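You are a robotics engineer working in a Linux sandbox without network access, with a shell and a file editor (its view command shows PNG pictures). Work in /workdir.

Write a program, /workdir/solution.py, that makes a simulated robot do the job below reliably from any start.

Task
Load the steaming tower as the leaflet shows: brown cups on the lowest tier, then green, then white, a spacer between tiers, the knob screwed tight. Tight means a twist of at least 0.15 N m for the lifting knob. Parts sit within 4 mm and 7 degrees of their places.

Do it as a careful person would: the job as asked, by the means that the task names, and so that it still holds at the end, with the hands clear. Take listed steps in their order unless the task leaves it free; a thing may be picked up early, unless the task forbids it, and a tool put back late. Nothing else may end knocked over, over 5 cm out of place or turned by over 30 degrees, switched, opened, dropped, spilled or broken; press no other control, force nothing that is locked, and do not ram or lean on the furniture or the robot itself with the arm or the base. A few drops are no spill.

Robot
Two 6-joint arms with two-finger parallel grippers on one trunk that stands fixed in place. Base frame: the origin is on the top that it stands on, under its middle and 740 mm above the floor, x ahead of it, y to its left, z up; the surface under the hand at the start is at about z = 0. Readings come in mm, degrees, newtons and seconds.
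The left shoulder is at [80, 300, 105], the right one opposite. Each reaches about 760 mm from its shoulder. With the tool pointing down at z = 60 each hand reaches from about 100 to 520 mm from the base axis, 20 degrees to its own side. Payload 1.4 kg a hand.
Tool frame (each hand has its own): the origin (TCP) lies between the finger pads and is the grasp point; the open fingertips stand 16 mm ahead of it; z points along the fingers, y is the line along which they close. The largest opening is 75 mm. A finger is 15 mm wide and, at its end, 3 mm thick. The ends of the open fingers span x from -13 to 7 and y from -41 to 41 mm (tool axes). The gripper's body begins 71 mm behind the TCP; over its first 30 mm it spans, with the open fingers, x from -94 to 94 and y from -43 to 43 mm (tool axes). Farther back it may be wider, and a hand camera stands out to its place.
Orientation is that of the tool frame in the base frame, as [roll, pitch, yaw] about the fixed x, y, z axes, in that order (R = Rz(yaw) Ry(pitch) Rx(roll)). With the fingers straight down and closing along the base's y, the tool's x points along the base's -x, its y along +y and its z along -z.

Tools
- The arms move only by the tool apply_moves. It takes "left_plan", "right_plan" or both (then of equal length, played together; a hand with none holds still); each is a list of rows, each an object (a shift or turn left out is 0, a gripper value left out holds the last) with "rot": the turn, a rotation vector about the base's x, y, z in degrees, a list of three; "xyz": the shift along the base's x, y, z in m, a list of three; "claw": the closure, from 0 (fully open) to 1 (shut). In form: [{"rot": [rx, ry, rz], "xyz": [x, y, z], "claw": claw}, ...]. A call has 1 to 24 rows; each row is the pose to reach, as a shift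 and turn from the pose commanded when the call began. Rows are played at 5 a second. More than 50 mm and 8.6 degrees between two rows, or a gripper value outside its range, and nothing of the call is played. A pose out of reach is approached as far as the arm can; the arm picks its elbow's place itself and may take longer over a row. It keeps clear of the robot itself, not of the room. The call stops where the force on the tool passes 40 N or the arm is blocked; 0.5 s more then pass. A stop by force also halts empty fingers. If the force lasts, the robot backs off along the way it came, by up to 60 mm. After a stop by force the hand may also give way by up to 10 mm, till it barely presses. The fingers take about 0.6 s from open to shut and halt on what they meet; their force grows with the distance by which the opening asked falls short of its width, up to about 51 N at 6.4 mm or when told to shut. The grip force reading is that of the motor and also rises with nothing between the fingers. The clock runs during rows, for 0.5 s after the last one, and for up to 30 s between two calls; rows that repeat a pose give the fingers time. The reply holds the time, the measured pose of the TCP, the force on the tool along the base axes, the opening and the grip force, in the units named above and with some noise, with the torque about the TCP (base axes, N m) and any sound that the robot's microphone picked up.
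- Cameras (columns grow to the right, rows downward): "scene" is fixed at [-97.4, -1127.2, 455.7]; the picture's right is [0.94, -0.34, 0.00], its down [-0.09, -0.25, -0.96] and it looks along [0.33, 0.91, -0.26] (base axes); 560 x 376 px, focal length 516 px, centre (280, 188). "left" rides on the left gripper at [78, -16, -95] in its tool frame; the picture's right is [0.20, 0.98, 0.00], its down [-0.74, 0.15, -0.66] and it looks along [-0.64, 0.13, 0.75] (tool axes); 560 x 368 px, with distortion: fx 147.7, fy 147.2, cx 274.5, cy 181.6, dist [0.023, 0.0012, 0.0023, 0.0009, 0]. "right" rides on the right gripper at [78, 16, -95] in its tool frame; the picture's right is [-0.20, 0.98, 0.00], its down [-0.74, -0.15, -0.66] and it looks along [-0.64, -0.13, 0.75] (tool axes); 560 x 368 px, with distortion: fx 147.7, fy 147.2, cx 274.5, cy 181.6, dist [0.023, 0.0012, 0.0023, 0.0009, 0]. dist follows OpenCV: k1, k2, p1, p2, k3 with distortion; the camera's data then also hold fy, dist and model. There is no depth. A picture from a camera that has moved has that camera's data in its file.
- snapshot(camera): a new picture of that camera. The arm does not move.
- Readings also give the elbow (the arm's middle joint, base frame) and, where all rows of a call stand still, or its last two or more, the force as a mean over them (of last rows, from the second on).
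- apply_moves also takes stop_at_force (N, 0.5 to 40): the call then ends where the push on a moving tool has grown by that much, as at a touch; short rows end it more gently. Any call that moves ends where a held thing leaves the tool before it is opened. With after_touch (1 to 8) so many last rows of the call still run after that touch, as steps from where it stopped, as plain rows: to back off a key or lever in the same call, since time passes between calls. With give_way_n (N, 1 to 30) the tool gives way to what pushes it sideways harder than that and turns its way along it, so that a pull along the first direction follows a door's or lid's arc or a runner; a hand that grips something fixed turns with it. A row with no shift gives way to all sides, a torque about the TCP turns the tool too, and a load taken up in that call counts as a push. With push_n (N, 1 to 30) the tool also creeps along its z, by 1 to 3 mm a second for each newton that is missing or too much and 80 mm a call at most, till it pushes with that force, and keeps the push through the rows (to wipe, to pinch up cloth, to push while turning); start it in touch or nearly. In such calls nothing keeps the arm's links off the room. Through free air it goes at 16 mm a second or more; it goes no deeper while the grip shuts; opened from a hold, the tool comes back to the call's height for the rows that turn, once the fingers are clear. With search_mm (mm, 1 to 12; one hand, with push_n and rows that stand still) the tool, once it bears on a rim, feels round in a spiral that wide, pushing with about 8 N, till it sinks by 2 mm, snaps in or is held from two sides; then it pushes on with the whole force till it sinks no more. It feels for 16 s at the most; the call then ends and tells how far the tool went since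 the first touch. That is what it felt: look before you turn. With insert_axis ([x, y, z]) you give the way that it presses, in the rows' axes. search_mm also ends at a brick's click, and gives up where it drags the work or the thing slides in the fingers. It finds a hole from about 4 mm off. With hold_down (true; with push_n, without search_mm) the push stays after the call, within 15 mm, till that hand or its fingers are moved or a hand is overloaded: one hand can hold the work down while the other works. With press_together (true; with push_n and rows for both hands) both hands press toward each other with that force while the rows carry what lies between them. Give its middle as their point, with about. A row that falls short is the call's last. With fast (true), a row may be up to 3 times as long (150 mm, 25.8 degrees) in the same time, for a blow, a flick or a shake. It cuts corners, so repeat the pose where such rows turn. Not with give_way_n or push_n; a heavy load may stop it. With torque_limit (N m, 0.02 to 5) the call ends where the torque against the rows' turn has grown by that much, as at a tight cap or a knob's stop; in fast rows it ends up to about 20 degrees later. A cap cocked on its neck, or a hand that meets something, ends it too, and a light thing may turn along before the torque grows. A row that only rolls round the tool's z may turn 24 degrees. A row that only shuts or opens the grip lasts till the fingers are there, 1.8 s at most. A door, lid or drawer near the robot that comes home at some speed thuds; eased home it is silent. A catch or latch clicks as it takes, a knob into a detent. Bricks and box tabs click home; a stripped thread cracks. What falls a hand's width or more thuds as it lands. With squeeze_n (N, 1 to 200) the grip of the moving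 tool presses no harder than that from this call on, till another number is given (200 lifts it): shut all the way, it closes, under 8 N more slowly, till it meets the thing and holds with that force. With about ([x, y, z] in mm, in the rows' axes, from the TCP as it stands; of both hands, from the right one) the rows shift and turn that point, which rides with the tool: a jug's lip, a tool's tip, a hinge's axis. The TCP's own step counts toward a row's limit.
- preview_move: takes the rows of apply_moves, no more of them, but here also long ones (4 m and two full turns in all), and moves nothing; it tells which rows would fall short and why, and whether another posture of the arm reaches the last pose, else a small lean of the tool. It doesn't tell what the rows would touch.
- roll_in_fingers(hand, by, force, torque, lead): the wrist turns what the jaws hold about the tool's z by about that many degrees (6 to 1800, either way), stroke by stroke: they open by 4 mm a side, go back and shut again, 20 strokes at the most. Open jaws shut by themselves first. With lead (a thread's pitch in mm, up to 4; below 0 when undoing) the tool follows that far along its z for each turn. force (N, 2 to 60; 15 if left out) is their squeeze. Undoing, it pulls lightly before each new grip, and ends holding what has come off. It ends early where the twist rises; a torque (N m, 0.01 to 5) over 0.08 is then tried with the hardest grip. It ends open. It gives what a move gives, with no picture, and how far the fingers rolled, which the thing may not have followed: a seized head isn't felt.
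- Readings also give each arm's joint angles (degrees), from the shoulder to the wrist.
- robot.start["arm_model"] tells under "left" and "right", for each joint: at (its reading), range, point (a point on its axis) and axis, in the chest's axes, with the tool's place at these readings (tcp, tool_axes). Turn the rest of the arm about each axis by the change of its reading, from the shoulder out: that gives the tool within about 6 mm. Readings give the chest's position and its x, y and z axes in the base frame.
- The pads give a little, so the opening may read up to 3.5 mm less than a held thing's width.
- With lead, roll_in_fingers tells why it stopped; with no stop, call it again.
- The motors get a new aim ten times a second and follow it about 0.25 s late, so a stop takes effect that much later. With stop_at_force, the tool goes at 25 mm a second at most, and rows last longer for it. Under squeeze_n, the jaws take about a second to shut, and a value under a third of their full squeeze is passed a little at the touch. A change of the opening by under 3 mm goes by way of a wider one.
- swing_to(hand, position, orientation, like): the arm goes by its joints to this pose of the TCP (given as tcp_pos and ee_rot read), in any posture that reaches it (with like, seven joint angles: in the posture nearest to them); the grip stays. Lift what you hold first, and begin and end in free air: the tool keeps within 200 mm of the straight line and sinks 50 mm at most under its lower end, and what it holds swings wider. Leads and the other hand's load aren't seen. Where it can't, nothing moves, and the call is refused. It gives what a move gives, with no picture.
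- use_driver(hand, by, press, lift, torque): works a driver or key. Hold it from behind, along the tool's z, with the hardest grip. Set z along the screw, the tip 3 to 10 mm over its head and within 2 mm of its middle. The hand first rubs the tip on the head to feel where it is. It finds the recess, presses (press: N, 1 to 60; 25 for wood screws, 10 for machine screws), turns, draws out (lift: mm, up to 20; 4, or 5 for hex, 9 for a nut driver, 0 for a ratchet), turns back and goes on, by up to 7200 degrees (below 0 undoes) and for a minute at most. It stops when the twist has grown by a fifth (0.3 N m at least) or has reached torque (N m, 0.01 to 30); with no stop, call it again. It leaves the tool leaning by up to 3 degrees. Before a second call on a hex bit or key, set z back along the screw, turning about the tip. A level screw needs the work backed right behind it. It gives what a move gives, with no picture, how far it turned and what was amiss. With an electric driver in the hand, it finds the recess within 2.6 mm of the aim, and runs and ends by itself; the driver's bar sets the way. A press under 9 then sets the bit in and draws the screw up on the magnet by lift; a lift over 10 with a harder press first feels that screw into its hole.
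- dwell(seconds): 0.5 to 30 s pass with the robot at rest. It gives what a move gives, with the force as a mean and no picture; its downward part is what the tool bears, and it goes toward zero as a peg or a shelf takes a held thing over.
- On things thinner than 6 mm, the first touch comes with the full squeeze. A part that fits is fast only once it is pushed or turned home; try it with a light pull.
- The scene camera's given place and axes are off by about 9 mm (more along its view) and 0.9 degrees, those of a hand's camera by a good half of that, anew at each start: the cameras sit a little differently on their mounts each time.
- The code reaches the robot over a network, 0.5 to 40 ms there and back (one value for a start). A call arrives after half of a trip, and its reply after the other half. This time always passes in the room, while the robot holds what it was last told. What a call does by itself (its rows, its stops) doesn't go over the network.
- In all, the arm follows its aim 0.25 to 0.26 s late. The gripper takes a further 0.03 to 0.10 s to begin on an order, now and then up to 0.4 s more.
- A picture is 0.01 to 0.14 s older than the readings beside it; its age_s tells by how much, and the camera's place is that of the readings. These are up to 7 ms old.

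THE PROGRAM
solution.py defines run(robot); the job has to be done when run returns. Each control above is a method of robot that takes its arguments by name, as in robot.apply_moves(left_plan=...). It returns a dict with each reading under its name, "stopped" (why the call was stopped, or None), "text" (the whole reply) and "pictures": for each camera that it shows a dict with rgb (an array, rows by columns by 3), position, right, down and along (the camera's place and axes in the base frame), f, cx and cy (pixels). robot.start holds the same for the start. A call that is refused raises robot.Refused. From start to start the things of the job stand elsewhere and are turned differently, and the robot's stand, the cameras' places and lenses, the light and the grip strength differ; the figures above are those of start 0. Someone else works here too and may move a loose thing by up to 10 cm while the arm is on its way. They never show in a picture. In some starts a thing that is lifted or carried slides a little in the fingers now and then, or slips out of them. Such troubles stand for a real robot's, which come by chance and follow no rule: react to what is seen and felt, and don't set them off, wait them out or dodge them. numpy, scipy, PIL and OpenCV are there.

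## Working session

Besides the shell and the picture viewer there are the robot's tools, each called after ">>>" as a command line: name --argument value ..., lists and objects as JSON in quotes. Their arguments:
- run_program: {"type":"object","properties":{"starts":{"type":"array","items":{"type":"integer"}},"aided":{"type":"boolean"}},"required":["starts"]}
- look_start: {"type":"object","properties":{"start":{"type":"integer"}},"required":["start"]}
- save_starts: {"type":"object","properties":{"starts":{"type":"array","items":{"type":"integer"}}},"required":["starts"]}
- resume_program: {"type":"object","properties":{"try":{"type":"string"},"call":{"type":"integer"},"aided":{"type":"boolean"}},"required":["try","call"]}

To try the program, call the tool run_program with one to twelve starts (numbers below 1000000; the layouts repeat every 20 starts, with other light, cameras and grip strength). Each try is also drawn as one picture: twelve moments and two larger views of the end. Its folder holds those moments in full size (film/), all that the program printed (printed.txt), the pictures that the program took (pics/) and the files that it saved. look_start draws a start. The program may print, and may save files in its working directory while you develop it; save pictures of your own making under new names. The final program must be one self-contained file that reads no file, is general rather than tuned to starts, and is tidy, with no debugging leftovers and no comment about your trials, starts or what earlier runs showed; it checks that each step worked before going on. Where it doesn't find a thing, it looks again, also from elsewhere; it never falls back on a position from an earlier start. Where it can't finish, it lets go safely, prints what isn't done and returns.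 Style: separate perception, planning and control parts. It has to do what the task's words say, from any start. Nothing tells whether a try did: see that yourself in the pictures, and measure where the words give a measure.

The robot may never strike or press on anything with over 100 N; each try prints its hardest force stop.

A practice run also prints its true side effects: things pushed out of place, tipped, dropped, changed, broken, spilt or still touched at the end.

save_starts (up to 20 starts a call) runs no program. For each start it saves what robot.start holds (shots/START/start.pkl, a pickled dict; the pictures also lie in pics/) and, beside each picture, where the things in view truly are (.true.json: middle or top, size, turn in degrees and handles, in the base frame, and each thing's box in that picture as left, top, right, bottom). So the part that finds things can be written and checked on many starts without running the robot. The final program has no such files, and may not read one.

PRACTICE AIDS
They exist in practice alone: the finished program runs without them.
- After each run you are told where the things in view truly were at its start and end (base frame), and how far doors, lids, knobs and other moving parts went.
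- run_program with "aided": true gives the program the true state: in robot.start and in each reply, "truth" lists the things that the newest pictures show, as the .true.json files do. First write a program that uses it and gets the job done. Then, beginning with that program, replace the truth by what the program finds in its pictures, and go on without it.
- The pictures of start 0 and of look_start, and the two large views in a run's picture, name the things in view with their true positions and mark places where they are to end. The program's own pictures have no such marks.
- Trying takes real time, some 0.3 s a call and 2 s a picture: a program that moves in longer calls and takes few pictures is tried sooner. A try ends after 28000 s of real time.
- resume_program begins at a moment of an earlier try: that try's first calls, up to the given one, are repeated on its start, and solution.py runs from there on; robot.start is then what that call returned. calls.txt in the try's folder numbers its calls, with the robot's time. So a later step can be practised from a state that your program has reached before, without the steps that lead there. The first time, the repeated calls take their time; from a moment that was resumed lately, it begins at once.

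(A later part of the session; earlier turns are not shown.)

```bash
cd /workdir; cat src/40_plan.py
```

```text
# ======================================================================================
# Planning
# ======================================================================================


@dataclass(frozen=True)
class Grip:
    height: float       # of the pinch, over the part's face
    depth: float        # of the pinch, ahead of the TCP
    width: float
    opening: float
    squeeze: float      # N


GRIPS = {**dict.fromkeys(CUPS, Grip(-2.5, 8.0, 52.0, 70.0, 14.0)),
         "spacer": Grip(-5.0, 9.0, 20.5, 42.0, 30.0),
         "tier": Grip(HUB_TOP - 3.5, 10.0, 24.0, 44.0, 200.0),
         "knob": Grip(-9.0, 8.0, 28.5, 48.0, 30.0)}
LOW_GRIPS = {**dict.fromkeys(CUPS, Grip(-7.0, 12.0, 52.0, 70.0, 14.0)),     # for parts that have fallen over
             "spacer": Grip(-13.0, 10.0, 20.5, 42.0, 20.0),
             "tier": GRIPS["tier"],
             "knob": Grip(-9.0, 11.0, 28.5, 48.0, 20.0)}
PINCH_X = -1.0
TILTS = np.arange(-25, 41, 5) * DEG
YAWS = np.arange(48) * np.pi / 24
HOVER = 40.0
JOINT_MARGIN = 1.5 * DEG
# The mast and each arm's first link, as cylinders (x, y, radius, top).
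ROBOT_CYLINDERS = [(0, 0, 50, 140), (0, 0, 30, 900)] + [(*shoulder(hand)[:2], 45, 140) for hand in SIDE]


def raised(pose, by):
    return shift(z=by) @ pose


def pinch(kind, tilt):
    """A part's pose in the tool frame when it is pinched with the hand tilted about the jaws' line."""
    grip = GRIPS[kind]
    return shift(PINCH_X, 0, grip.depth) @ turn(Y, tilt - np.pi) @ shift(z=-grip.height)


def stance_of(hand, pose):
    """A tool pose as bearing, distance and height from the arm's foot, then roll, tilt and bank."""
    out = pose[:2, 3] - shoulder(hand)[:2]
    bearing = np.arctan2(out[1], out[0])
    angles = Rotation.from_matrix((turn(Z, -bearing) @ pose @ turn(Y, np.pi))[:3, :3]).as_euler("ZYX")
    return np.r_[bearing, norm(out), pose[2, 3], angles * [1, -1, 1]]


def pose_of(hand, stances):
    bearing, distance, height, roll, tilt, bank = np.moveaxis(np.asarray(stances, float), -1, 0)
    poses = turn(Z, bearing + roll) @ turn(Y, -tilt) @ turn(X, bank) @ turn(Y, np.pi)
    poses[..., :3, 3] = np.stack([distance * np.cos(bearing), distance * np.sin(bearing), height], axis=-1)
    return shift(*shoulder(hand)[:2]) @ poses


def reach(model, poses, most_lean=0.0):
    """Joint angles for a list of poses, each leaning outward as little as it must; NaN if none do."""
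    leans = np.arange(0, most_lean + 1e-6, 0.5 * DEG)[:, None]
    out = poses[:, :2, 3] - shoulder(model.hand)[:2]
    bearing = turn(Z, np.arctan2(out[:, 1], out[:, 0]))
    options = bearing @ turn(Y, -leans) @ inverse(bearing) @ poses
    options[..., :3, 3] = poses[:, :3, 3]
    joints = model.joints(options)
    fits = within_limits(joints, JOINT_MARGIN)
    return np.where(fits.any(0)[:, None], joints[fits.argmax(0), range(len(poses))], np.nan)


def nodded(joints, by):
    """Joint angles with the tool raised by the shoulder alone."""
    return joints - np.eye(6)[1] * by / (norm(chain(joints)[:2, 3]) - SHOULDER_OFFSET)


def surface(pieces, pitch=9.0):
    """Points spread over the faces of convex pieces."""
    points = []
    for corners in pieces:
        for a, b, c in corners[ConvexHull(corners).simplices]:
            count = int(max(norm(b - a), norm(c - a)) / pitch * 2) + 1
            points += [a + (i * (b - a) + j * (c - a)) / count for i in range(count + 1) for j in range(count + 1 - i)]
    points = np.vstack([*pieces, points])
    return points[np.unique((points / pitch).round(), axis=0, return_index=True)[1]]


@functools.cache
def hand_surface(hand, opening):
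    return surface(hand_pieces(hand, opening))


def load_surface(load):
    """Points on the underside and rim of a held part, in the tool frame."""
    radius, foot = RADIUS[load.kind], -FACE[load.kind]
    under = grid(radius, 7).reshape(-1, 3)
    under = under[norm(under) < (0.6 * radius if load.kind in CUPS else radius)] + [0, 0, foot]
    return carry(load.pose, np.vstack([under, radius * compass(48) + [0, 0, foot / 2]]))


class Space:
    """The obstacles at one moment."""

    def __init__(self, world, without=()):
        self.room, self.post = world.room, carry(world.tower.pose, np.array([0, 0, STUD_TOP]))
        self.cylinders = np.array(ROBOT_CYLINDERS + [
            (*part.pose[:2, 3], radius, part.pose[2, 3] + top)
            for part in world.parts() if part not in without for radius, top in part.cylinders()], np.float32)

    def distance(self, points, ease=0.0):
        """From points to the nearest obstacle; the table and the discs count as lower by ease."""
        x, y, z = np.moveaxis(points, -1, 0).astype(np.float32)
        nearest = np.minimum(self.room.clearance(points), z + ease)
        for cx, cy, radius, top in self.cylinders:
            if max(x.min() - cx, cx - x.max(), y.min() - cy, cy - y.max()) < radius + 55 and z.min() < top + 55:
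                above = z - top + (ease if radius == RADIUS["tier"] else 0)
                nearest = np.minimum(nearest, np.maximum(np.sqrt((x - cx) ** 2 + (y - cy) ** 2) - radius, above))
        return nearest

    def spare(self, model, joints, opening, load=None):
        """For each posture, the room left round hand and load beyond the least that they need."""
        local = hand_surface(model.hand, 4 * round(opening / 4))
        need, ease = 2 + 0.035 * norm(local), np.maximum(16 - 0.4 * norm(local - [0, 0, 16]), 0)
        if load:
            local = np.vstack([local, load_surface(load)])
            need, ease = (np.pad(a, (0, len(local) - len(a)), constant_values=v) for a, v in ((need, 2), (ease, 0)))
        spare, valid = np.full(len(joints), -np.inf), np.isfinite(joints).all(1)
        if valid.any():
            tools = model.tool(joints[valid])
            points = local @ tools[:, :3, :3].transpose(0, 2, 1) + tools[:, None, :3, 3]
            spare[valid] = np.minimum((self.distance(points, ease) - need).min(1),
                                      self.distance(forearm(model.hand, joints[valid])).min(1) - 45)
        return spare

    def crowding(self, model, joints, load=None):
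        """How deep hand and load are in the zone where the post may be if the tower has been moved."""
        local = np.vstack(hand_pieces(model.hand, 60) + ([load_surface(load)] if load else []))
        tools = model.tool(joints)
        points = local @ tools[:, :3, :3].transpose(0, 2, 1) + tools[:, None, :3, 3] - self.post
        return np.maximum(np.minimum(110 - norm(points[..., :2]), 18 - points[..., 2]).max(1), 0)


def forearm(hand, joints):
    """Points along the forearm and wrist."""
    q = joints.T
    elbow = (shift(*shoulder(hand)) @ turn(Z, q[0]) @ shift(SHOULDER_OFFSET) @ turn(Y, q[1])
             @ shift(*UPPER_ARM) @ turn(Y, q[2]))
    frames = [elbow @ shift(FOREARM[0], 0, z) for z in np.linspace(40, FOREARM[2], 6)]
    frames += [frames[-1] @ turn(Y, q[3]) @ shift(x, 0, WRIST[2]) for x in (0, -45)]
    return np.stack([frame[:, :3, 3] for frame in frames], axis=1)


def trace(model, stances, most_lean):
    """Joint angles in small steps along a line of stances."""
    line = [stances[:1]]
    for a, b in zip(stances, stances[1:]):
        length = max(abs(b - a) * [max(a[1], b[1]), 1, 1, 100, 100, 100])
        line.append(np.linspace(a, b, int(length / 10) + 2)[1:])
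    return reach(model, pose_of(model.hand, np.vstack(line)), most_lean)


def most_lean(load):
    return (15 if load and load.kind in CUPS else 25 if load else 40) * DEG


def plan_route(space, model, start, goal, opening, load=None, wary=True):
    """A clear way between two tool poses, as joint angles; a load is carried low, and a wary
    way keeps wide of the post."""
    first, last = stance_of(model.hand, start), stance_of(model.hand, goal)

    def routes():
        yield [first, last]
        for share in (0, 0.3, 0.6) if load else ():
            via = np.r_[first[:2] + share * (last - first)[:2], min(first[2], last[2]), last[3:]]
            yield [first, via, last]
            yield [first, via, np.r_[via[:2], last[2:]], last]
        for inward, low in itertools.product((600, 400, 320, 240, 170), (0, 100, 135, 170, 200)):
            high = max(low, first[2], last[2])
            ends = [np.r_[end[:2], max(end[2], min(high, 720 - 1.2 * end[1])), end[3:]] for end in (first, last)]
            inner = [np.r_[end[0], np.clip(end[1], 170, inward), high, end[3:]] for end in (first, last)]
            if low in (0, high):
                yield [first, ends[0], *inner, ends[1], last]
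                yield [first, *inner, last]
            else:
                # Some turns of the hand are within the wrist's range only low down.
                turns = [[np.r_[place[:2], low, end[3:]] for end in (first, last)] for place in inner]
                yield [first, *turns[0], np.r_[inner[0][:3], last[3:]], inner[1], last]
                yield [first, inner[0], np.r_[inner[1][:3], first[3:]], *turns[1], last]

    best, least = None, np.inf
    for route in routes():
        joints = trace(model, np.array(route), most_lean(load))
        if np.isnan(joints[1:]).any():
            continue
        joints = joints[1:]
        cost = np.maximum(model.tool(joints)[:, 2, 3] * bool(load) / 80, 1) ** 2
        cost = cost.sum() + wary * space.crowding(model, joints, load).sum() / 10
        if cost < least:
            spare = space.spare(model, joints, opening, load)
            steps = np.arange(len(joints))
            wanted = np.minimum(np.minimum(spare[0] + 2 * steps, spare[-1] + 2 * steps[::-1]), 18)
            cost += 3 * np.maximum(wanted - spare, 0).sum()
            if cost < least and (spare > np.minimum(wanted - 3, 5)).all():
                best, least = joints, cost
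    return best


def plan_viewpoint(space, model, view, tower, tried, opening, load):
    """A pose near the first one tried from where the camera sees the tower past hand and load."""
    poses = np.array([shift(*way) @ tried[0] for far in (35, 70, 130, 170, 210) for way in far * compass(16)])
    poses[:, 2, 3] = max(tried[0][2, 3], 178)
    joints = reach(model, poses, most_lean(load))
    view, best, least = copy.copy(view), tried[0], np.inf
    for k in np.flatnonzero(space.spare(model, joints, opening, load) > 12):
        view.camera = model.camera(joints[k])
        vents = view.sample(tower.pose @ shift(z=tower.deck()), VENTS[None])[1].sum()
        apart = [norm((poses[k] - pose)[:2, 3]) for pose in tried]
        cost = apart[0] + norm(view.eye(tower.pose)[:2]) - 25 * min(vents, 16)
        if min(apart) > 30 * len(tried) and cost < least:
            best, least = poses[k], cost
    return best


def approach_costs(space, model, tools, rise, opening):
    """How awkward it is to come straight down to each tool pose from so far above; inf if impossible."""
    shape, tools = tools.shape[:-2], tools.reshape(-1, 4, 4)
    joints = np.array([reach(model, raised(tools, by), lean) for by, lean in rise])
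    joints[:, np.isnan(joints).any(axis=(0, 2))] = np.nan
    spare = np.full(len(tools), np.inf)
    for level in joints:
        alive = spare > 0
        spare[alive] = np.minimum(spare[alive], space.spare(model, level[alive], opening))
    margin = np.minimum(joints[0] - JOINT_LOW, JOINT_HIGH - joints[0]).min(1)
    cost = (np.maximum(12 - spare, 0) ** 2 / 12 + np.maximum(6 - margin / DEG, 0) + abs(joints[0, :, 5])
            + np.maximum(68 - joints[..., 2].min(0) / DEG, 0) ** 2 / 150)
    return np.where(spare > 0, cost, np.inf).reshape(shape)


TABLE_RISE = ((0, 0), (HOVER, 8 * DEG))


def release_height(kind, seat, hold):
    """How far over its seat a part must be let go, because the post would meet the gripper's body."""
    if kind in CUPS or kind == "knob":
        return 0.0
    headroom = (hold[2, 3] + 61) / abs(hold[2, 2]) - 3 * abs(hold[0, 2]) - 7
    return max(STUD_TOP - headroom - seat[2, 3], 0.0)


def contact_height(kind, seat):
    """How far over its seat a part first needs to be exactly in line."""
    return 0.0 if kind in CUPS else (STUD_TOP if kind == "knob" else POST_TOP) + FACE[kind] - seat[2, 3]


def entry_height(kind, seat):
    """How far over its seat a part hangs clear of the tower."""
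    return 32.0 if kind in CUPS else STUD_TOP + FACE[kind] + 6 - seat[2, 3]


def tower_rise(kind, seat, hold, reserve=0.0):
    """The heights over a seat that a part passes, and how much it may lean there."""
    return ((release_height(kind, seat, hold) - reserve / 2, 0), (contact_height(kind, seat) + reserve, 0),
            (entry_height(kind, seat) + reserve, (8 if kind in CUPS else 4) * DEG))


def tools_at(pose, holds):
    """The tool poses, for each yaw, that have a part at a pose."""
    return pose @ turn(Z, YAWS) @ inverse(holds)[..., None, :, :]


@dataclass
class Transfer:
    cost: float = np.inf
    hand: str = None
    part: Part = None
    hold: np.ndarray = None     # the part's pose in the tool frame
    seat: np.ndarray = None     # on the tower, in its frame
    spot: np.ndarray = None     # on the table, where it cannot go there in one move


class Planner:
    """Chooses the part, hand, grasp and seat for the next part of a kind."""

    def __init__(self, world, models, kind, failed=()):
        self.world, self.models, self.kind, self.failed = world, models, kind, failed
        self.holds = pinch(kind, TILTS)
        eyes = (turn(Z, YAWS) @ inverse(self.holds)[:, None])[..., :2, :]
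        self.grasp_costs = {}
        for hand in models:
            # A tier is best held so that the camera looks at the tower through one of its holes.
            x, y = np.moveaxis(eyes @ MOUNT[hand][:, 3], -1, 0)
            blindness = (kind == "tier") * 1.5 * (1 - np.cos(4 * np.arctan2(y, x)))
            self.grasp_costs[hand] = (TILTS[:, None] / (10 * DEG) - 0.6) ** 2 + blindness

    def table_costs(self, hand, pose, without):
        return approach_costs(Space(self.world, without), self.models[hand], tools_at(pose, self.holds),
                              TABLE_RISE, GRIPS[self.kind].opening)

    def pick_costs(self, hand, part):
        """As table_costs, shunning grasps like those of the transfers that failed."""
        costs = self.table_costs(hand, part.pose, [part])
        for move in self.failed:
            unlike = gap(move.part.pose @ inverse(move.hold), tools_at(part.pose, self.holds).reshape(-1, 4, 4))
            costs += 25 * (move.hand == hand) * np.exp(-norm(unlike / np.repeat([30, 0.4], 3)) ** 2).reshape(costs.shape)
        return costs

    def seat_costs(self, hand, seat, without):
        space, pose = Space(self.world, without), self.world.tower.pose @ seat
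        return np.array([approach_costs(space, self.models[hand], tools_at(pose, hold),
                                        tower_rise(self.kind, seat, hold, 4), GRIPS[self.kind].width + 12)
                         for hold in self.holds])

    def best_ending(self, costs):
        """The least cost of putting down each grasp; a tier fits in four turns, the others in any."""
        ways = 4 if self.kind == "tier" else len(YAWS)
        return np.tile(costs.reshape(len(TILTS), ways, -1).min(1), ways)

    def transfer(self, hand, part, costs, **target):
        costs = costs + self.grasp_costs[hand]
        tilt, yaw = np.unravel_index(costs.argmin(), costs.shape)
        return Transfer(costs[tilt, yaw], hand, part, self.holds[tilt] @ turn(Z, -YAWS[yaw]), **target)

    def choose(self):
        """The next transfer, leaving seats for the other parts that they too can reach."""
        parts, seats = self.world.loose(self.kind), self.world.tower.seats(self.kind)
        picks = {(hand, part): self.pick_costs(hand, part) for hand in self.models for part in parts}
        ends = {(hand, k): self.best_ending(self.seat_costs(hand, seat, []))
                for hand in self.models for k, seat in enumerate(seats)}
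        direct = {(part, k): min((self.transfer(hand, part, picks[hand, part] + ends[hand, k], seat=seat)
                                  for hand in self.models), key=lambda move: move.cost)
                  for part in parts for k, seat in enumerate(seats)}
        order = min(itertools.permutations(range(len(seats)), len(parts)), default=[0] * len(parts),
                    key=lambda order: sum(min(direct[pair].cost, 40) for pair in zip(parts, order)))
        best = min((direct[pair] for pair in zip(parts, order)), key=lambda move: move.cost, default=Transfer())
        for part, k in zip(parts, order):
            if best.cost > 22:
                best = min(best, self.relay(part, k, picks, ends), key=lambda move: move.cost)
        return best

    def spots(self, part, hand):
        """Free places on the table, those first that suit both hands."""
        space = Space(self.world, [part])
        points = grid(400, 20).reshape(-1, 3) + [300, 0, 1]
        room = np.minimum(space.room.clearance(points),
                          (norm(points[:, None, :2] - space.cylinders[:, :2]) - space.cylinders[:, 2]).min(1))
        room -= RADIUS[self.kind]
        out = {name: norm((points - shoulder(name))[:, :2]) for name in self.models}
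        cost = sum(abs(far - 300) * (1 + (name == hand)) for name, far in out.items()) - 4 * np.minimum(room, 50)
        chosen = []
        for k in np.argsort(cost):
            if len(chosen) < 8 and room[k] > 12 and all(norm(points[k] - other) > 70 for other in chosen):
                chosen.append(points[k])
        return [upright(point, FACE[self.kind]) for point in chosen]

    def relay(self, part, seat, picks, ends):
        """A transfer to a place on the table from where a second one reaches the seat."""
        best = Transfer()
        for spot in self.spots(part, min(self.models, key=lambda hand: picks[hand, part].min())):
            there = {hand: self.table_costs(hand, spot, [part]) for hand in self.models}
            for step in range(0, len(YAWS) // 4, 2) if self.kind == "tier" else [0]:
                turned = {hand: np.roll(costs, -step, axis=1) for hand, costs in there.items()}
                onward = min(self.transfer(hand, part, turned[hand] + ends[hand, seat]).cost for hand in self.models)
                for hand in self.models:
                    costs = picks[hand, part] + self.best_ending(turned[hand]) + onward + 12
                    move = self.transfer(hand, part, costs, spot=spot @ turn(Z, YAWS[step]))
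                    best = min(best, move, key=lambda move: move.cost)
        return best


def plan_righting(space, model, part, spots):
    """How to stand a fallen part on one of some spots, as nearly upright as the hand can tilt.

    Gives the cost, and the tool poses for taking it and for letting go."""
    grip = LOW_GRIPS[part.kind]
    turns = turn(Z, YAWS)[:, None] @ turn(Y, np.arange(120, 241, 5) * DEG) @ shift(-PINCH_X, 0, -grip.depth)
    turns = turns.reshape(-1, 4, 4)
    tools = shift(*carry(part.pose, np.array([0, 0, grip.height]))) @ turns
    up = part.pose[:3, 2] @ tools[:, :3, :3]
    taking = (approach_costs(space, model, tools, TABLE_RISE, grip.opening)
              + 200 * abs(up[:, 1]) + 100 * np.arccos(np.clip(-up[:, 2], -1, 1)))
    grasp = tools[taking.argmin()]
    poses = turns @ inverse(grasp) @ part.pose
    heights = 2 - (np.vstack(part.shell()) @ poses[:, 2, :3].T + poses[:, 2, 3]).min(0)
    best = (np.inf, grasp, None)
    for spot in spots:
        tools = shift(*spot[:2, 3]) @ turns
        tools[:, 2, 3] += heights
        leaving = (approach_costs(space, model, tools, TABLE_RISE, grip.opening)
                   + 100 * np.arccos(np.clip(poses[:, 2, 2], -1, 1)))
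        best = min(best, (taking.min() + leaving.min(), grasp, tools[leaving.argmin()]), key=lambda way: way[0])
    return best


def plan_stroke(space, model, knob, hold):
    """The longest clockwise run of tool poses through which a grasp can turn the knob."""
    middle = -stance_of(model.hand, knob @ inverse(hold))[3]
    tools = knob @ turn(Z, middle + np.arange(110, -111, -5) * DEG) @ inverse(hold)
    free = np.all([space.spare(model, reach(model, raised(tools, by)), GRIPS["knob"].opening) > -3
                   for by in (2, -3)], axis=0)
    runs = ndimage.label(free)[0]
    return tools[free & (runs == np.bincount(runs, free).argmax())]


def plan_twisting_grasp(space, model, knob):
    """The grasp that allows long strokes with little tilt."""
    tilt = max(TILTS, key=lambda tilt: 5 * DEG * len(plan_stroke(space, model, knob, pinch("knob", tilt))) - 2 * abs(tilt))
    return pinch("knob", tilt)


def plan_setting(space, model, load, poses, rise):
    """Of the poses where a held part may go, and its turns there, the easiest; None if none is in reach."""
    yaws = YAWS[::len(YAWS) // 4] if load.kind == "tier" else YAWS
    goals = np.array(poses)[:, None] @ turn(Z, yaws)
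    costs = approach_costs(space, model, goals @ inverse(load.pose), rise, GRIPS[load.kind].width + 12)
    costs += 8 * (np.arange(len(poses)) > 0)[:, None]
    k, yaw = np.unravel_index(costs.argmin(), costs.shape)
    return (k, yaws[yaw]) if np.isfinite(costs[k, yaw]) else None
```

```bash
cd /workdir; cat src/50_control.py src/60_job.py
```

```text
# ======================================================================================
# Control
# ======================================================================================

MISS_WEIGHTS = np.array([1, 1, 0.4, 0.5 / DEG, 0.5 / DEG, 0.6 / DEG])


class Hitch(Exception):
    """A step did not work out; it can be tried again after a new look."""


class Arm:
    """Moves one arm along joint paths, leading each joint by what friction and load hold it back."""

    STIFFNESS = np.repeat([80.0, 10.0], 3)      # N m per radian of lead
    FRICTION = np.repeat([0.54, 0.09], 3)       # N m, without load
    JERK = np.array([0.06, 0.09, 0.12, 0.1, 0.1, 0.1]) * DEG
    FULL_OPENING, ROWS, ROW_SHIFT, ROW_TURN = 75.0, 24, 48.0, 8.4 * DEG

    def __init__(self, robot, hand):
        self.robot, self.hand = robot, hand
        self.read(robot.start)
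        self.aim = self.joints.copy()
        self.bias, self.drag = np.zeros(6), np.zeros(6)
        self.model = ArmModel(hand, self.joints)
        self.load = None        # the held part, with its pose in the tool frame

    def read(self, reply):
        pose = shift(*reply[f"{self.hand}_tcp_pos"])
        pose[:3, :3] = Rotation.from_euler("xyz", reply[f"{self.hand}_ee_rot"], degrees=True).as_matrix()
        self.joints = backward(self.hand, pose)
        self.opening = reply[f"{self.hand}_width"]
        self.reply = reply

    @property
    def tool(self):
        return self.model.tool(self.joints, self.joints - self.aim)

    def holding_at(self, pose):
        """The tool pose that has the held part at a pose."""
        return pose @ inverse(self.load.pose)

    def swing(self, aim):
        """Goes to joint angles through free air, which also makes the commanded pose known."""
        pose = forward(self.hand, aim)
        angles = Rotation.from_matrix(pose[:3, :3]).as_euler("xyz", degrees=True)
        self.read(self.robot.swing_to(hand=self.hand, position=pose[:3, 3].tolist(), orientation=angles.tolist()))
        self.aim = np.array(self.joints if self.reply["stopped"] else aim)

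    def play(self, aims, opening=None, **options):
        start, poses = forward(self.hand, self.aim), forward(self.hand, np.array(aims))
        spins = Rotation.from_matrix(poses[:, :3, :3] @ start[:3, :3].T).as_rotvec(degrees=True)
        rows = [{"xyz": ((pose - start)[:3, 3] / 1000).tolist(), "rot": spin.tolist()}
                for pose, spin in zip(poses, spins)]
        if opening is not None:
            for row, width in zip(rows, np.broadcast_to(opening, len(rows))):
                row["claw"] = float(np.clip(1 - width / self.FULL_OPENING, 0, 1))
        self.read(self.robot.apply_moves(**{f"{self.hand}_plan": rows}, **options))
        self.aim = np.array(aims[-1])
        stopped = self.reply["stopped"]
        if stopped or "out of reach" in self.reply["text"]:
            self.swing(self.joints + self.band(self.joints)[0])
        if stopped:
            raise Hitch(stopped)

    def band(self, joints):
        """Middle and half width of the leads at which the joints stay at rest."""
        heights = chain(joints[..., None, :] + 1e-3 * np.eye(7, 6, -1))[..., 2, 3]
        burden = (WEIGHT[self.load.kind] if self.load else 0) * (heights[..., :1] - heights[..., 1:])
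        friction = self.FRICTION + 0.14 * abs(gravity_torques(joints) + burden)
        return self.bias - burden / self.STIFFNESS, self.drag + friction / self.STIFFNESS

    def leads(self, joints):
        """How far the command must be ahead of each step of a path; idle joints are eased off."""
        middle, half = self.band(self.joints)
        ways = [np.clip((self.aim - self.joints - middle) / half, -0.35, 0.35)]
        for step in np.diff(joints, axis=0, prepend=[self.joints]):
            ways.append(np.clip(ways[-1] + step / (0.04 * DEG), -1, 1))
        middle, half = self.band(joints)
        return middle + np.array(ways[1:]) * half, ways[-1]

    def follow(self, path, pace=1.0, free=True, **options):
        """Moves along a joint path, easing in and out, and comes to rest.

        What a move through free air leaves undone corrects the later leads."""
        path = np.vstack([self.joints, path])
        if np.isnan(path).any():
            raise Hitch("a pose is out of reach")
        along = np.r_[0, np.cumsum(self.strides(forward(self.hand, path)) + 1e-9)]
        for count in range(int(1.3 * along[-1] / pace) + 1, self.ROWS - 1):
            speed = np.minimum(np.minimum(np.arange(count) + 1, np.arange(count)[::-1] + 0.4), 3)
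            stops = along[-1] * np.cumsum(speed) / speed.sum()
            joints = np.array([np.interp(stops, along, angles) for angles in path.T]).T
            leads, ways = self.leads(joints)
            aims = np.clip(joints + leads, JOINT_LOW, JOINT_HIGH)
            if self.strides(forward(self.hand, np.vstack([self.aim, aims]))).max() < 1:
                self.play([*aims, aims[-1], aims[-1]], **options)
                undone = np.clip(joints[-1] - self.joints, -DEG, DEG) * (free & (abs(ways) == 1))
                self.bias = np.clip(self.bias + 0.2 * undone, -0.6 * DEG, 0.6 * DEG)
                self.drag = np.clip(self.drag + 0.1 * undone * ways, -0.25 * DEG, 0.6 * DEG)
                return
        middle = np.array([np.interp(along[-1] / 2, along, angles) for angles in path.T])
        self.follow([*path[1:][along[1:] < along[-1] / 2], middle], pace, free, **options)
        self.follow(path[along > along[-1] / 2], pace, free, **options)

    def strides(self, poses):
        """The steps between poses, in rows of the greatest length."""
        steps = gap(poses[:-1], poses[1:])
        return np.maximum(norm(steps[:, :3]) / self.ROW_SHIFT, norm(steps[:, 3:]) / self.ROW_TURN)

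    def miss(self, pose, tool=None):
        """The shift of the held part's foot (or the TCP) and the turn by which the tool is off a pose."""
        tool = self.tool if tool is None else tool
        point = self.load.pose @ [0, 0, -FACE[self.load.kind], 1] if self.load else np.eye(4)[3]
        spin = Rotation.from_matrix((tool @ inverse(pose))[..., :3, :3]).as_rotvec()
        return np.concatenate([((tool - pose) @ point)[..., :3], spin], axis=-1)

    def posture(self, pose, lean):
        """Joint angles for a tool pose. Joints move in jerks, so as few as possible are stirred."""
        joints = reach(self.model, pose[None], lean)[0]
        if np.isnan(joints).any():
            raise Hitch("a pose is out of reach")
        misses = self.miss(pose, self.model.tool(joints + 1e-4 * np.eye(7, 6, -1))) * MISS_WEIGHTS
        effect, rest = (misses[1:] - misses[0]).T / 1e-4, np.r_[misses[0, :3], 0, 0, 0]
        here, options = self.joints + self.model.play(self.joints - self.aim), []
        for stirred in map(np.array, itertools.product((False, True), repeat=6)):
            step = np.where(stirred, 0, here - joints)
            step[stirred] = np.linalg.lstsq(effect[:, stirred], -rest - effect @ step, rcond=None)[0]
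            cost = ((rest + effect @ step) ** 2).sum() + ((effect * self.JERK * stirred) ** 2).sum()
            goal = joints + step - self.model.play(np.sign(here - joints - step))
            options.append((cost, np.where(stirred, goal, self.joints)))
        return min(options, key=lambda option: option[0])[1]

    def glide(self, pose, pace=0.25, lean=3 * DEG, free=True):
        """Moves straight to a tool pose; gives the miss."""
        step = gap(self.tool, pose)
        shares = np.linspace(0, 1, int(norm(step[:3]) / 12) + 2)[1:]
        path = reach(self.model, np.array([self.tool @ twist(share * step) for share in shares]), 40 * DEG)
        self.follow([*path[:-1], self.posture(pose, lean)], pace, free)
        return self.miss(pose)

    def settle(self, pose, within, tries=4, lean=3 * DEG):
        """Glides to a pose and corrects until the miss is small."""
        for _ in range(tries):
            if norm((self.miss(pose) * MISS_WEIGHTS)[[0, 1, 2, 5]]) > within:
                self.glide(pose, lean=lean)
        return self.miss(pose)

    def nod(self, by, free=True):
        """Raises or lowers the tool by the shoulder alone, which keeps all other joints exactly in place."""
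        self.follow([nodded(self.joints, by)], 0.2, free)

    def feel_down(self):
        """Presses down lightly and feels round until the held part sinks."""
        self.read(self.robot.apply_moves(**{f"{self.hand}_plan": [{}] * 2}, push_n=6, search_mm=4,
                                         insert_axis=[0, 0, -1]))
        self.swing(self.joints)

    def wind(self, tools, twists):
        """Turns the tool through poses, a little at a time, adding the twist that each step takes to
        a list. Ends, and tells so, when that has grown to a tight screw's and stays there."""
        path = reach(self.model, tools, 3 * DEG)

        def is_tight(stretch):
            self.follow(stretch, free=False)
            twists.append((self.reply[f"{self.hand}_torque"][2] + (self.STIFFNESS * (self.aim - self.joints))[5]) / 2)
            return twists[-1] > np.median(twists) + TIGHT

        return any(is_tight(path[k:k + 3]) and is_tight(path[k + 3:k + 4]) for k in range(1, len(path) - 3, 3))

    def rise(self, by):
        self.glide(raised(self.tool, by), pace=0.3, lean=most_lean(self.load))

    def open(self, opening):
        """Opens the jaws gently, or sets their width."""
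        self.load = None
        if abs(opening - self.opening) > 3:
            self.play([self.aim] * 2, opening)

    def close(self, squeeze):
        self.play([self.aim] * 3, 0.0, squeeze_n=squeeze)

    def shoot(self):
        picture = self.robot.snapshot(camera=self.hand)["pictures"][self.hand]
        return Shot(self.hand, picture["rgb"], self.joints, self.joints - self.aim, self.opening)


# ======================================================================================
# The job
# ======================================================================================

LEAFLET = ([CUPS[0]] * 4 + ["spacer", "tier"] + [CUPS[1]] * 4 + ["spacer", "tier"] + [CUPS[2]] * 4 + ["knob"])

# Looks over the table: bearing (toward the other arm), distance and roll of the hand.
SURVEY = ((-60, 260, -75), (-25, 260, -75), (10, 260, -75), (45, 260, -75), (60, 370, 0), (30, 370, 0),
          (0, 370, 0), (-30, 370, 0), (-10, 280, 75), (25, 280, 75), (60, 280, 75), (40, 215, 0), (-5, 215, 0))
PARK = (-50, 215, 0)
SURVEY_HEIGHT = 185.0


def lookout(hand, bearing, distance, roll):
    return pose_of(hand, [bearing * DEG * SIDE[hand], distance, SURVEY_HEIGHT, roll * DEG * SIDE[hand], 0, 0])


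class Job:
    def __init__(self, robot):
        self.arms = {hand: Arm(robot, hand) for hand in SIDE}
        self.models = {hand: arm.model for hand, arm in self.arms.items()}
        self.lenses = {hand: Lens(robot.start["pictures"][hand]) for hand in SIDE}
        self.tables = {}
        self.world = World()
        self.active = None

    # ---- Looking

    def view(self, shot):
        model = self.models[shot.hand]
        view = View(shot.rgb, self.lenses[shot.hand], self.tables[shot.hand], model.camera(shot.joints, shot.lag))
        view.hide(model.tool(shot.joints, shot.lag), hand_pieces(shot.hand, shot.opening)[:-2])
        return view

    def look(self, arm):
        return self.view(arm.shoot())

    def survey(self):
        """Looks over the table with both hands, calibrates the arms and maps the parts and the room."""
        shots = []
        for hand, arm in self.arms.items():
            arm.swing(reach(arm.model, raised(arm.tool, SURVEY_HEIGHT - arm.tool[2, 3])[None], 40 * DEG)[0])
        for hand, arm in self.arms.items():
            for stance in (*SURVEY, PARK):
                arm.follow(reach(arm.model, lookout(hand, *stance)[None], 40 * DEG))
                shots.append(arm.shoot())
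            self.tables[hand] = np.median([table_colour(shot.rgb) for shot in shots if shot.hand == hand], axis=0)
        for first_pass in (True, False):
            for shot in shots:
                shot.sightings = find_landmarks(self.view(shot))
            calibrate(self.models, shots)
            for hand in self.arms if first_pass else ():
                fit_mount(self.models[hand], self.lenses[hand], [shot for shot in shots if shot.hand == hand])
        views = [self.view(shot) for shot in shots]
        for view in views:
            self.world.update(view)
        self.world.tower = Tower(self.world.loose("base")[0].pose)
        for view in views:
            self.world.room.carve(view, self.world.parts())
        self.world.room.finish()

    def search(self, kind):
        """Looks over the table again until every part of a kind that is still wanted has been seen."""
        seen = set()
        for arm in sorted(self.arms.values(), key=lambda arm: arm is not self.active):
            for stance in SURVEY:
                self.travel(arm, lookout(arm.hand, *stance))
                seen.update(self.world.update(self.look(arm)))
                if sum(part in seen and part.votes > 1 for part in self.world.loose(kind)) == self.world.missing(kind):
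                    return

    def check_load(self, arm):
        """Measures how the held part lies in the fingers. Gives the view, with that part masked."""
        view, load = self.look(arm), arm.load
        if arm.opening < GRIPS[load.kind].width - 9:
            arm.load = None
            raise Hitch(f"the {load.kind} has left the fingers")
        load.pose = inverse(arm.tool) @ refit(view, load.kind, arm.tool @ load.pose, SLIDING)
        view.hide(arm.tool @ load.pose, load.corners(), windows=load.windows())
        return view

    def find_tower(self, arm, view):
        """Finds the tower in a view, or else from other places nearby."""
        tower, tried = self.world.tower, [arm.tool]
        while not tower.track(view):
            if len(tried) > 4:
                raise Hitch("the tower is not in view")
            tried.append(plan_viewpoint(Space(self.world), arm.model, view, tower, tried, arm.opening, arm.load))
            self.travel(arm, tried[-1])
            view = self.check_load(arm) if arm.load else self.look(arm)

    # ---- Moving

    def travel(self, arm, goal, wary=True, short=0.0):
        """Takes the hand through free air, to a goal or some way short of it, after parking the other arm."""
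        if self.active not in (None, arm):
            self.travel(self.active, lookout(self.active.hand, *PARK))
        self.active = arm
        route = plan_route(Space(self.world), arm.model, arm.tool, goal, arm.opening, arm.load, wary)
        if route is None:
            raise Hitch("no clear way was found")
        far = np.flatnonzero(norm(arm.model.tool(route)[:, :2, 3] - goal[:2, 3]) >= short)
        arm.follow(route[:far.max(initial=0) + 1], 0.8 if arm.load else 1.0)

    def overlook(self, arm, pose):
        """The lowest pose over a given one that is safe even if the tower has been moved."""
        poses = np.array([raised(pose, by) for by in range(0, 150, 10)])
        joints = reach(arm.model, poses, most_lean(arm.load))
        valid = np.isfinite(joints).all(1)
        if not valid.any():
            raise Hitch("a pose is out of reach")
        return poses[valid][Space(self.world).crowding(arm.model, joints[valid], arm.load).argmin()]

    # ---- Picking up

    def confirm(self, arm, part):
        """Looks at a part again; it and the tower must be where the plan had them."""
        before = np.array([part.pose[:3, 3], self.world.tower.pose[:3, 3]])
        if part not in self.world.update(self.look(arm)):
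            self.world.doubt(part)
            raise Hitch(f"the {part.kind} is not where it was")
        if norm(before - [part.pose[:3, 3], self.world.tower.pose[:3, 3]]).max() > 8:
            raise Hitch(f"the {part.kind} or the tower has moved")

    def check_room(self, arm, pose, without=()):
        spare = Space(self.world, without).spare(arm.model, reach(arm.model, pose[None], 8 * DEG), arm.opening, arm.load)
        if spare[0] < -3:
            raise Hitch("something is in the way")

    def pick(self, arm, part, hold):
        grip, yaw = GRIPS[part.kind], yaw_of(part.pose)

        def grasp():
            return part.pose @ turn(Z, yaw + wrap(yaw_of(part.pose) - yaw, QUARTER) - yaw_of(part.pose)) @ inverse(hold)

        self.travel(arm, self.overlook(arm, raised(grasp(), HOVER)))
        arm.open(grip.opening)
        self.confirm(arm, part)
        if arm.tool[2, 3] > grasp()[2, 3] + HOVER + 15:
            self.travel(arm, raised(grasp(), HOVER), wary=False)
            self.confirm(arm, part)
        self.check_room(arm, grasp(), [part])
        arm.settle(raised(grasp(), 16), 2.0)
        arm.settle(grasp(), 1.0, tries=2)
        part.pose = refit(self.look(arm), part.kind, part.pose, LEVEL)
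        arm.settle(grasp(), 1.5, tries=2)
        arm.close(grip.squeeze)
        if abs(arm.opening - grip.width + 1) > 4.5:
            raise Hitch(f"the fingers missed the {part.kind}")
        self.world.forget(part)
        arm.load = Part(part.kind, inverse(arm.tool) @ refit(self.look(arm), part.kind, grasp() @ hold, LEVEL))
        arm.load.pose[1, 3] = 0
        arm.rise(HOVER + 5)
        self.check_load(arm)

    # ---- Putting down

    def set_down(self, arm, spots):
        """Stands the held part on one of some places on the table."""
        load = arm.load
        choice = plan_setting(Space(self.world), arm.model, load, spots, TABLE_RISE)
        if choice is None:
            raise Hitch("no free place is in reach")
        spot = spots[choice[0]] @ turn(Z, choice[1])
        self.travel(arm, self.overlook(arm, arm.holding_at(raised(spot, HOVER))))
        self.world.update(self.check_load(arm))
        self.check_room(arm, arm.holding_at(raised(spot, 8)))
        self.travel(arm, arm.holding_at(raised(spot, HOVER)), wary=False)
        arm.settle(arm.holding_at(raised(spot, 6)), 2.0)
        arm.glide(arm.holding_at(raised(spot, -1)), free=False)
        self.world.candidates.append(Part(load.kind, spot, votes=3))
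        arm.open(GRIPS[load.kind].width + 12)
        arm.rise(HOVER)
        self.world.update(self.look(arm))

    def over(self, arm, seat, height):
        """The tool pose that has the held part at a height over a seat."""
        return arm.holding_at(raised(self.world.tower.pose @ seat, height))

    def bring(self, arm, seats):
        """Carries the held part to just over a seat. Gives that seat, turned as the part will be."""
        tower, load = self.world.tower, arm.load
        for _ in range(4):
            planned = tower.pose
            choice = plan_setting(Space(self.world), arm.model, load, [planned @ seat for seat in seats],
                                  tower_rise(load.kind, seats[0], load.pose))
            if choice is None:
                raise Hitch("the seat is out of reach with this grasp")
            seat = seats[choice[0]] @ turn(Z, choice[1])
            entry = entry_height(load.kind, seat)
            self.travel(arm, self.over(arm, seat, entry + 8), wary=False, short=RADIUS[load.kind] + 65)
            if not tower.track(self.check_load(arm)):
                self.travel(arm, self.overlook(arm, self.over(arm, seat, entry + 8)))
                self.find_tower(arm, self.check_load(arm))
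            if norm(((tower.pose - planned) @ seat)[:3, 3]) < 8:
                self.travel(arm, self.over(arm, seat, entry + 8), wary=False)
                tower.track(self.check_load(arm), widely=False)
                return seat
        raise Hitch("the tower keeps moving")

    def thread(self, arm, seat):
        """Lowers the held part until the post, or the stud, is felt to have entered it."""
        contact, entry = contact_height(arm.load.kind, seat), entry_height(arm.load.kind, seat)
        sink = 3.5 if arm.load.kind == "knob" else 6.0
        for _ in range(4):
            goal = self.over(arm, seat, contact)
            hover = nodded(reach(arm.model, goal[None], 5 * DEG)[0], entry - contact)
            if np.isnan(hover).any():
                break
            arm.settle(arm.model.tool(hover), 1.0, lean=5 * DEG)
            arm.nod(-sink - 5 - arm.miss(goal)[2], free=False)
            if arm.miss(goal)[2] > -sink:
                arm.nod(-8, free=False)
            if arm.miss(goal)[2] > -sink:
                arm.feel_down()
            self.check_load(arm)
            miss = arm.miss(self.over(arm, seat, contact))
            if miss[2] < -sink and norm(miss[:2]) < 7:
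                return
            arm.rise(entry - contact - miss[2])
            self.world.tower.track(self.check_load(arm))
        raise Hitch(f"the {arm.load.kind} does not go on")

    def lower(self, arm, seat):
        """Takes the held part down to its seat, or as near as the hand can go."""
        kind = arm.load.kind
        lowest = release_height(kind, seat, arm.load.pose)
        if kind in CUPS:
            arm.settle(self.over(arm, seat, 8), 1.0)
        for _ in range(3):
            arm.glide(self.over(arm, seat, lowest), free=False)
            self.check_load(arm)
            miss = arm.miss(self.over(arm, seat, lowest))
            if max(norm(miss[:2]), miss[2]) < (3 if kind in CUPS else 8):
                return
        raise Hitch(f"the {kind} does not reach its seat")

    def place(self, arm, seats):
        kind, seat = arm.load.kind, self.bring(arm, seats)
        if kind not in CUPS:
            self.thread(arm, seat)
        if kind == "knob":
            return self.screw(arm, seat)
        self.lower(arm, seat)
        away = self.over(arm, seat, entry_height(kind, seat) - 10 * (kind not in CUPS))
        self.world.tower.stack.append(Part(kind, seat))
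        arm.open(GRIPS[kind].width + 12)
        arm.glide(away, pace=0.4, lean=15 * DEG)
        self.world.update(self.look(arm))

    def screw(self, arm, seat):
        """Turns the knob, stroke by stroke, until it is tight."""
        tower, grip, hold = self.world.tower, GRIPS["knob"], arm.load.pose
        space, twists = Space(self.world), [0.15]
        for stroke in range(60):
            knob = raised(tower.pose @ seat, max(THREAD_LENGTH - PITCH * len(twists) / 24, 2))
            if stroke == 1:
                hold = plan_twisting_grasp(space, arm.model, knob)
            tools = plan_stroke(space, arm.model, knob, hold)
            here = norm(gap(arm.tool, tools)[:, 3:]).argmin()
            if stroke:
                arm.follow(reach(arm.model, tools[here::-1], 3 * DEG))
                arm.settle(tools[0], 1.2)
                arm.close(grip.squeeze)
                if abs(arm.opening - grip.width) > 3:
                    raise Hitch("the knob is not on the stud")
            tight = arm.wind(raised(tools[0 if stroke else here:], -5), twists)
            arm.open(grip.opening)
            tower.track(self.look(arm))
            if tight:
                tower.stack.append(Part("knob", seat))
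                arm.rise(25)
                tower.track(self.look(arm))
                return
        raise Hitch("the knob does not get tight")

    # ---- The whole job

    def recover(self, arm, move):
        """Gets the hand free after a hitch, putting back what it holds."""
        if arm.load and arm.opening < GRIPS[arm.load.kind].width - 9:
            arm.load = None
        if not arm.load:
            arm.open(GRIPS[move.part.kind].opening)
        near_tower = norm((arm.tool - self.world.tower.pose)[:2, 3]) < 100
        arm.rise(max((170 if near_tower else 80) - arm.tool[2, 3], 0))
        if arm.load:
            self.set_down(arm, [move.part.pose])
        self.world.update(self.look(arm))

    def add(self, kind):
        """Puts one more part of a kind on the tower; tells whether that worked."""
        missing, failed = self.world.missing(kind), []
        for _ in range(6):
            move = Planner(self.world, self.models, kind, failed).choose()
            if not np.isfinite(move.cost):
                self.search(kind)
                continue
            arm = self.arms[move.hand]
            try:
                self.pick(arm, move.part, move.hold)
                if move.seat is None:
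                    self.set_down(arm, [move.spot])
                else:
                    self.place(arm, sorted(self.world.tower.seats(kind), key=lambda seat: abs(seat - move.seat).sum()))
            except Hitch as hitch:
                print(f"{kind}: {hitch}")
                failed.append(copy.deepcopy(move))
                self.recover(arm, move)
            if self.world.missing(kind) < missing:
                return True
        return False


def run(robot):
    job = Job(robot)
    job.survey()
    for kind in LEAFLET:
        if not job.add(kind):
            print("Not done:", kind)
            break
    job.travel(job.active, lookout(job.active.hand, *PARK))
```

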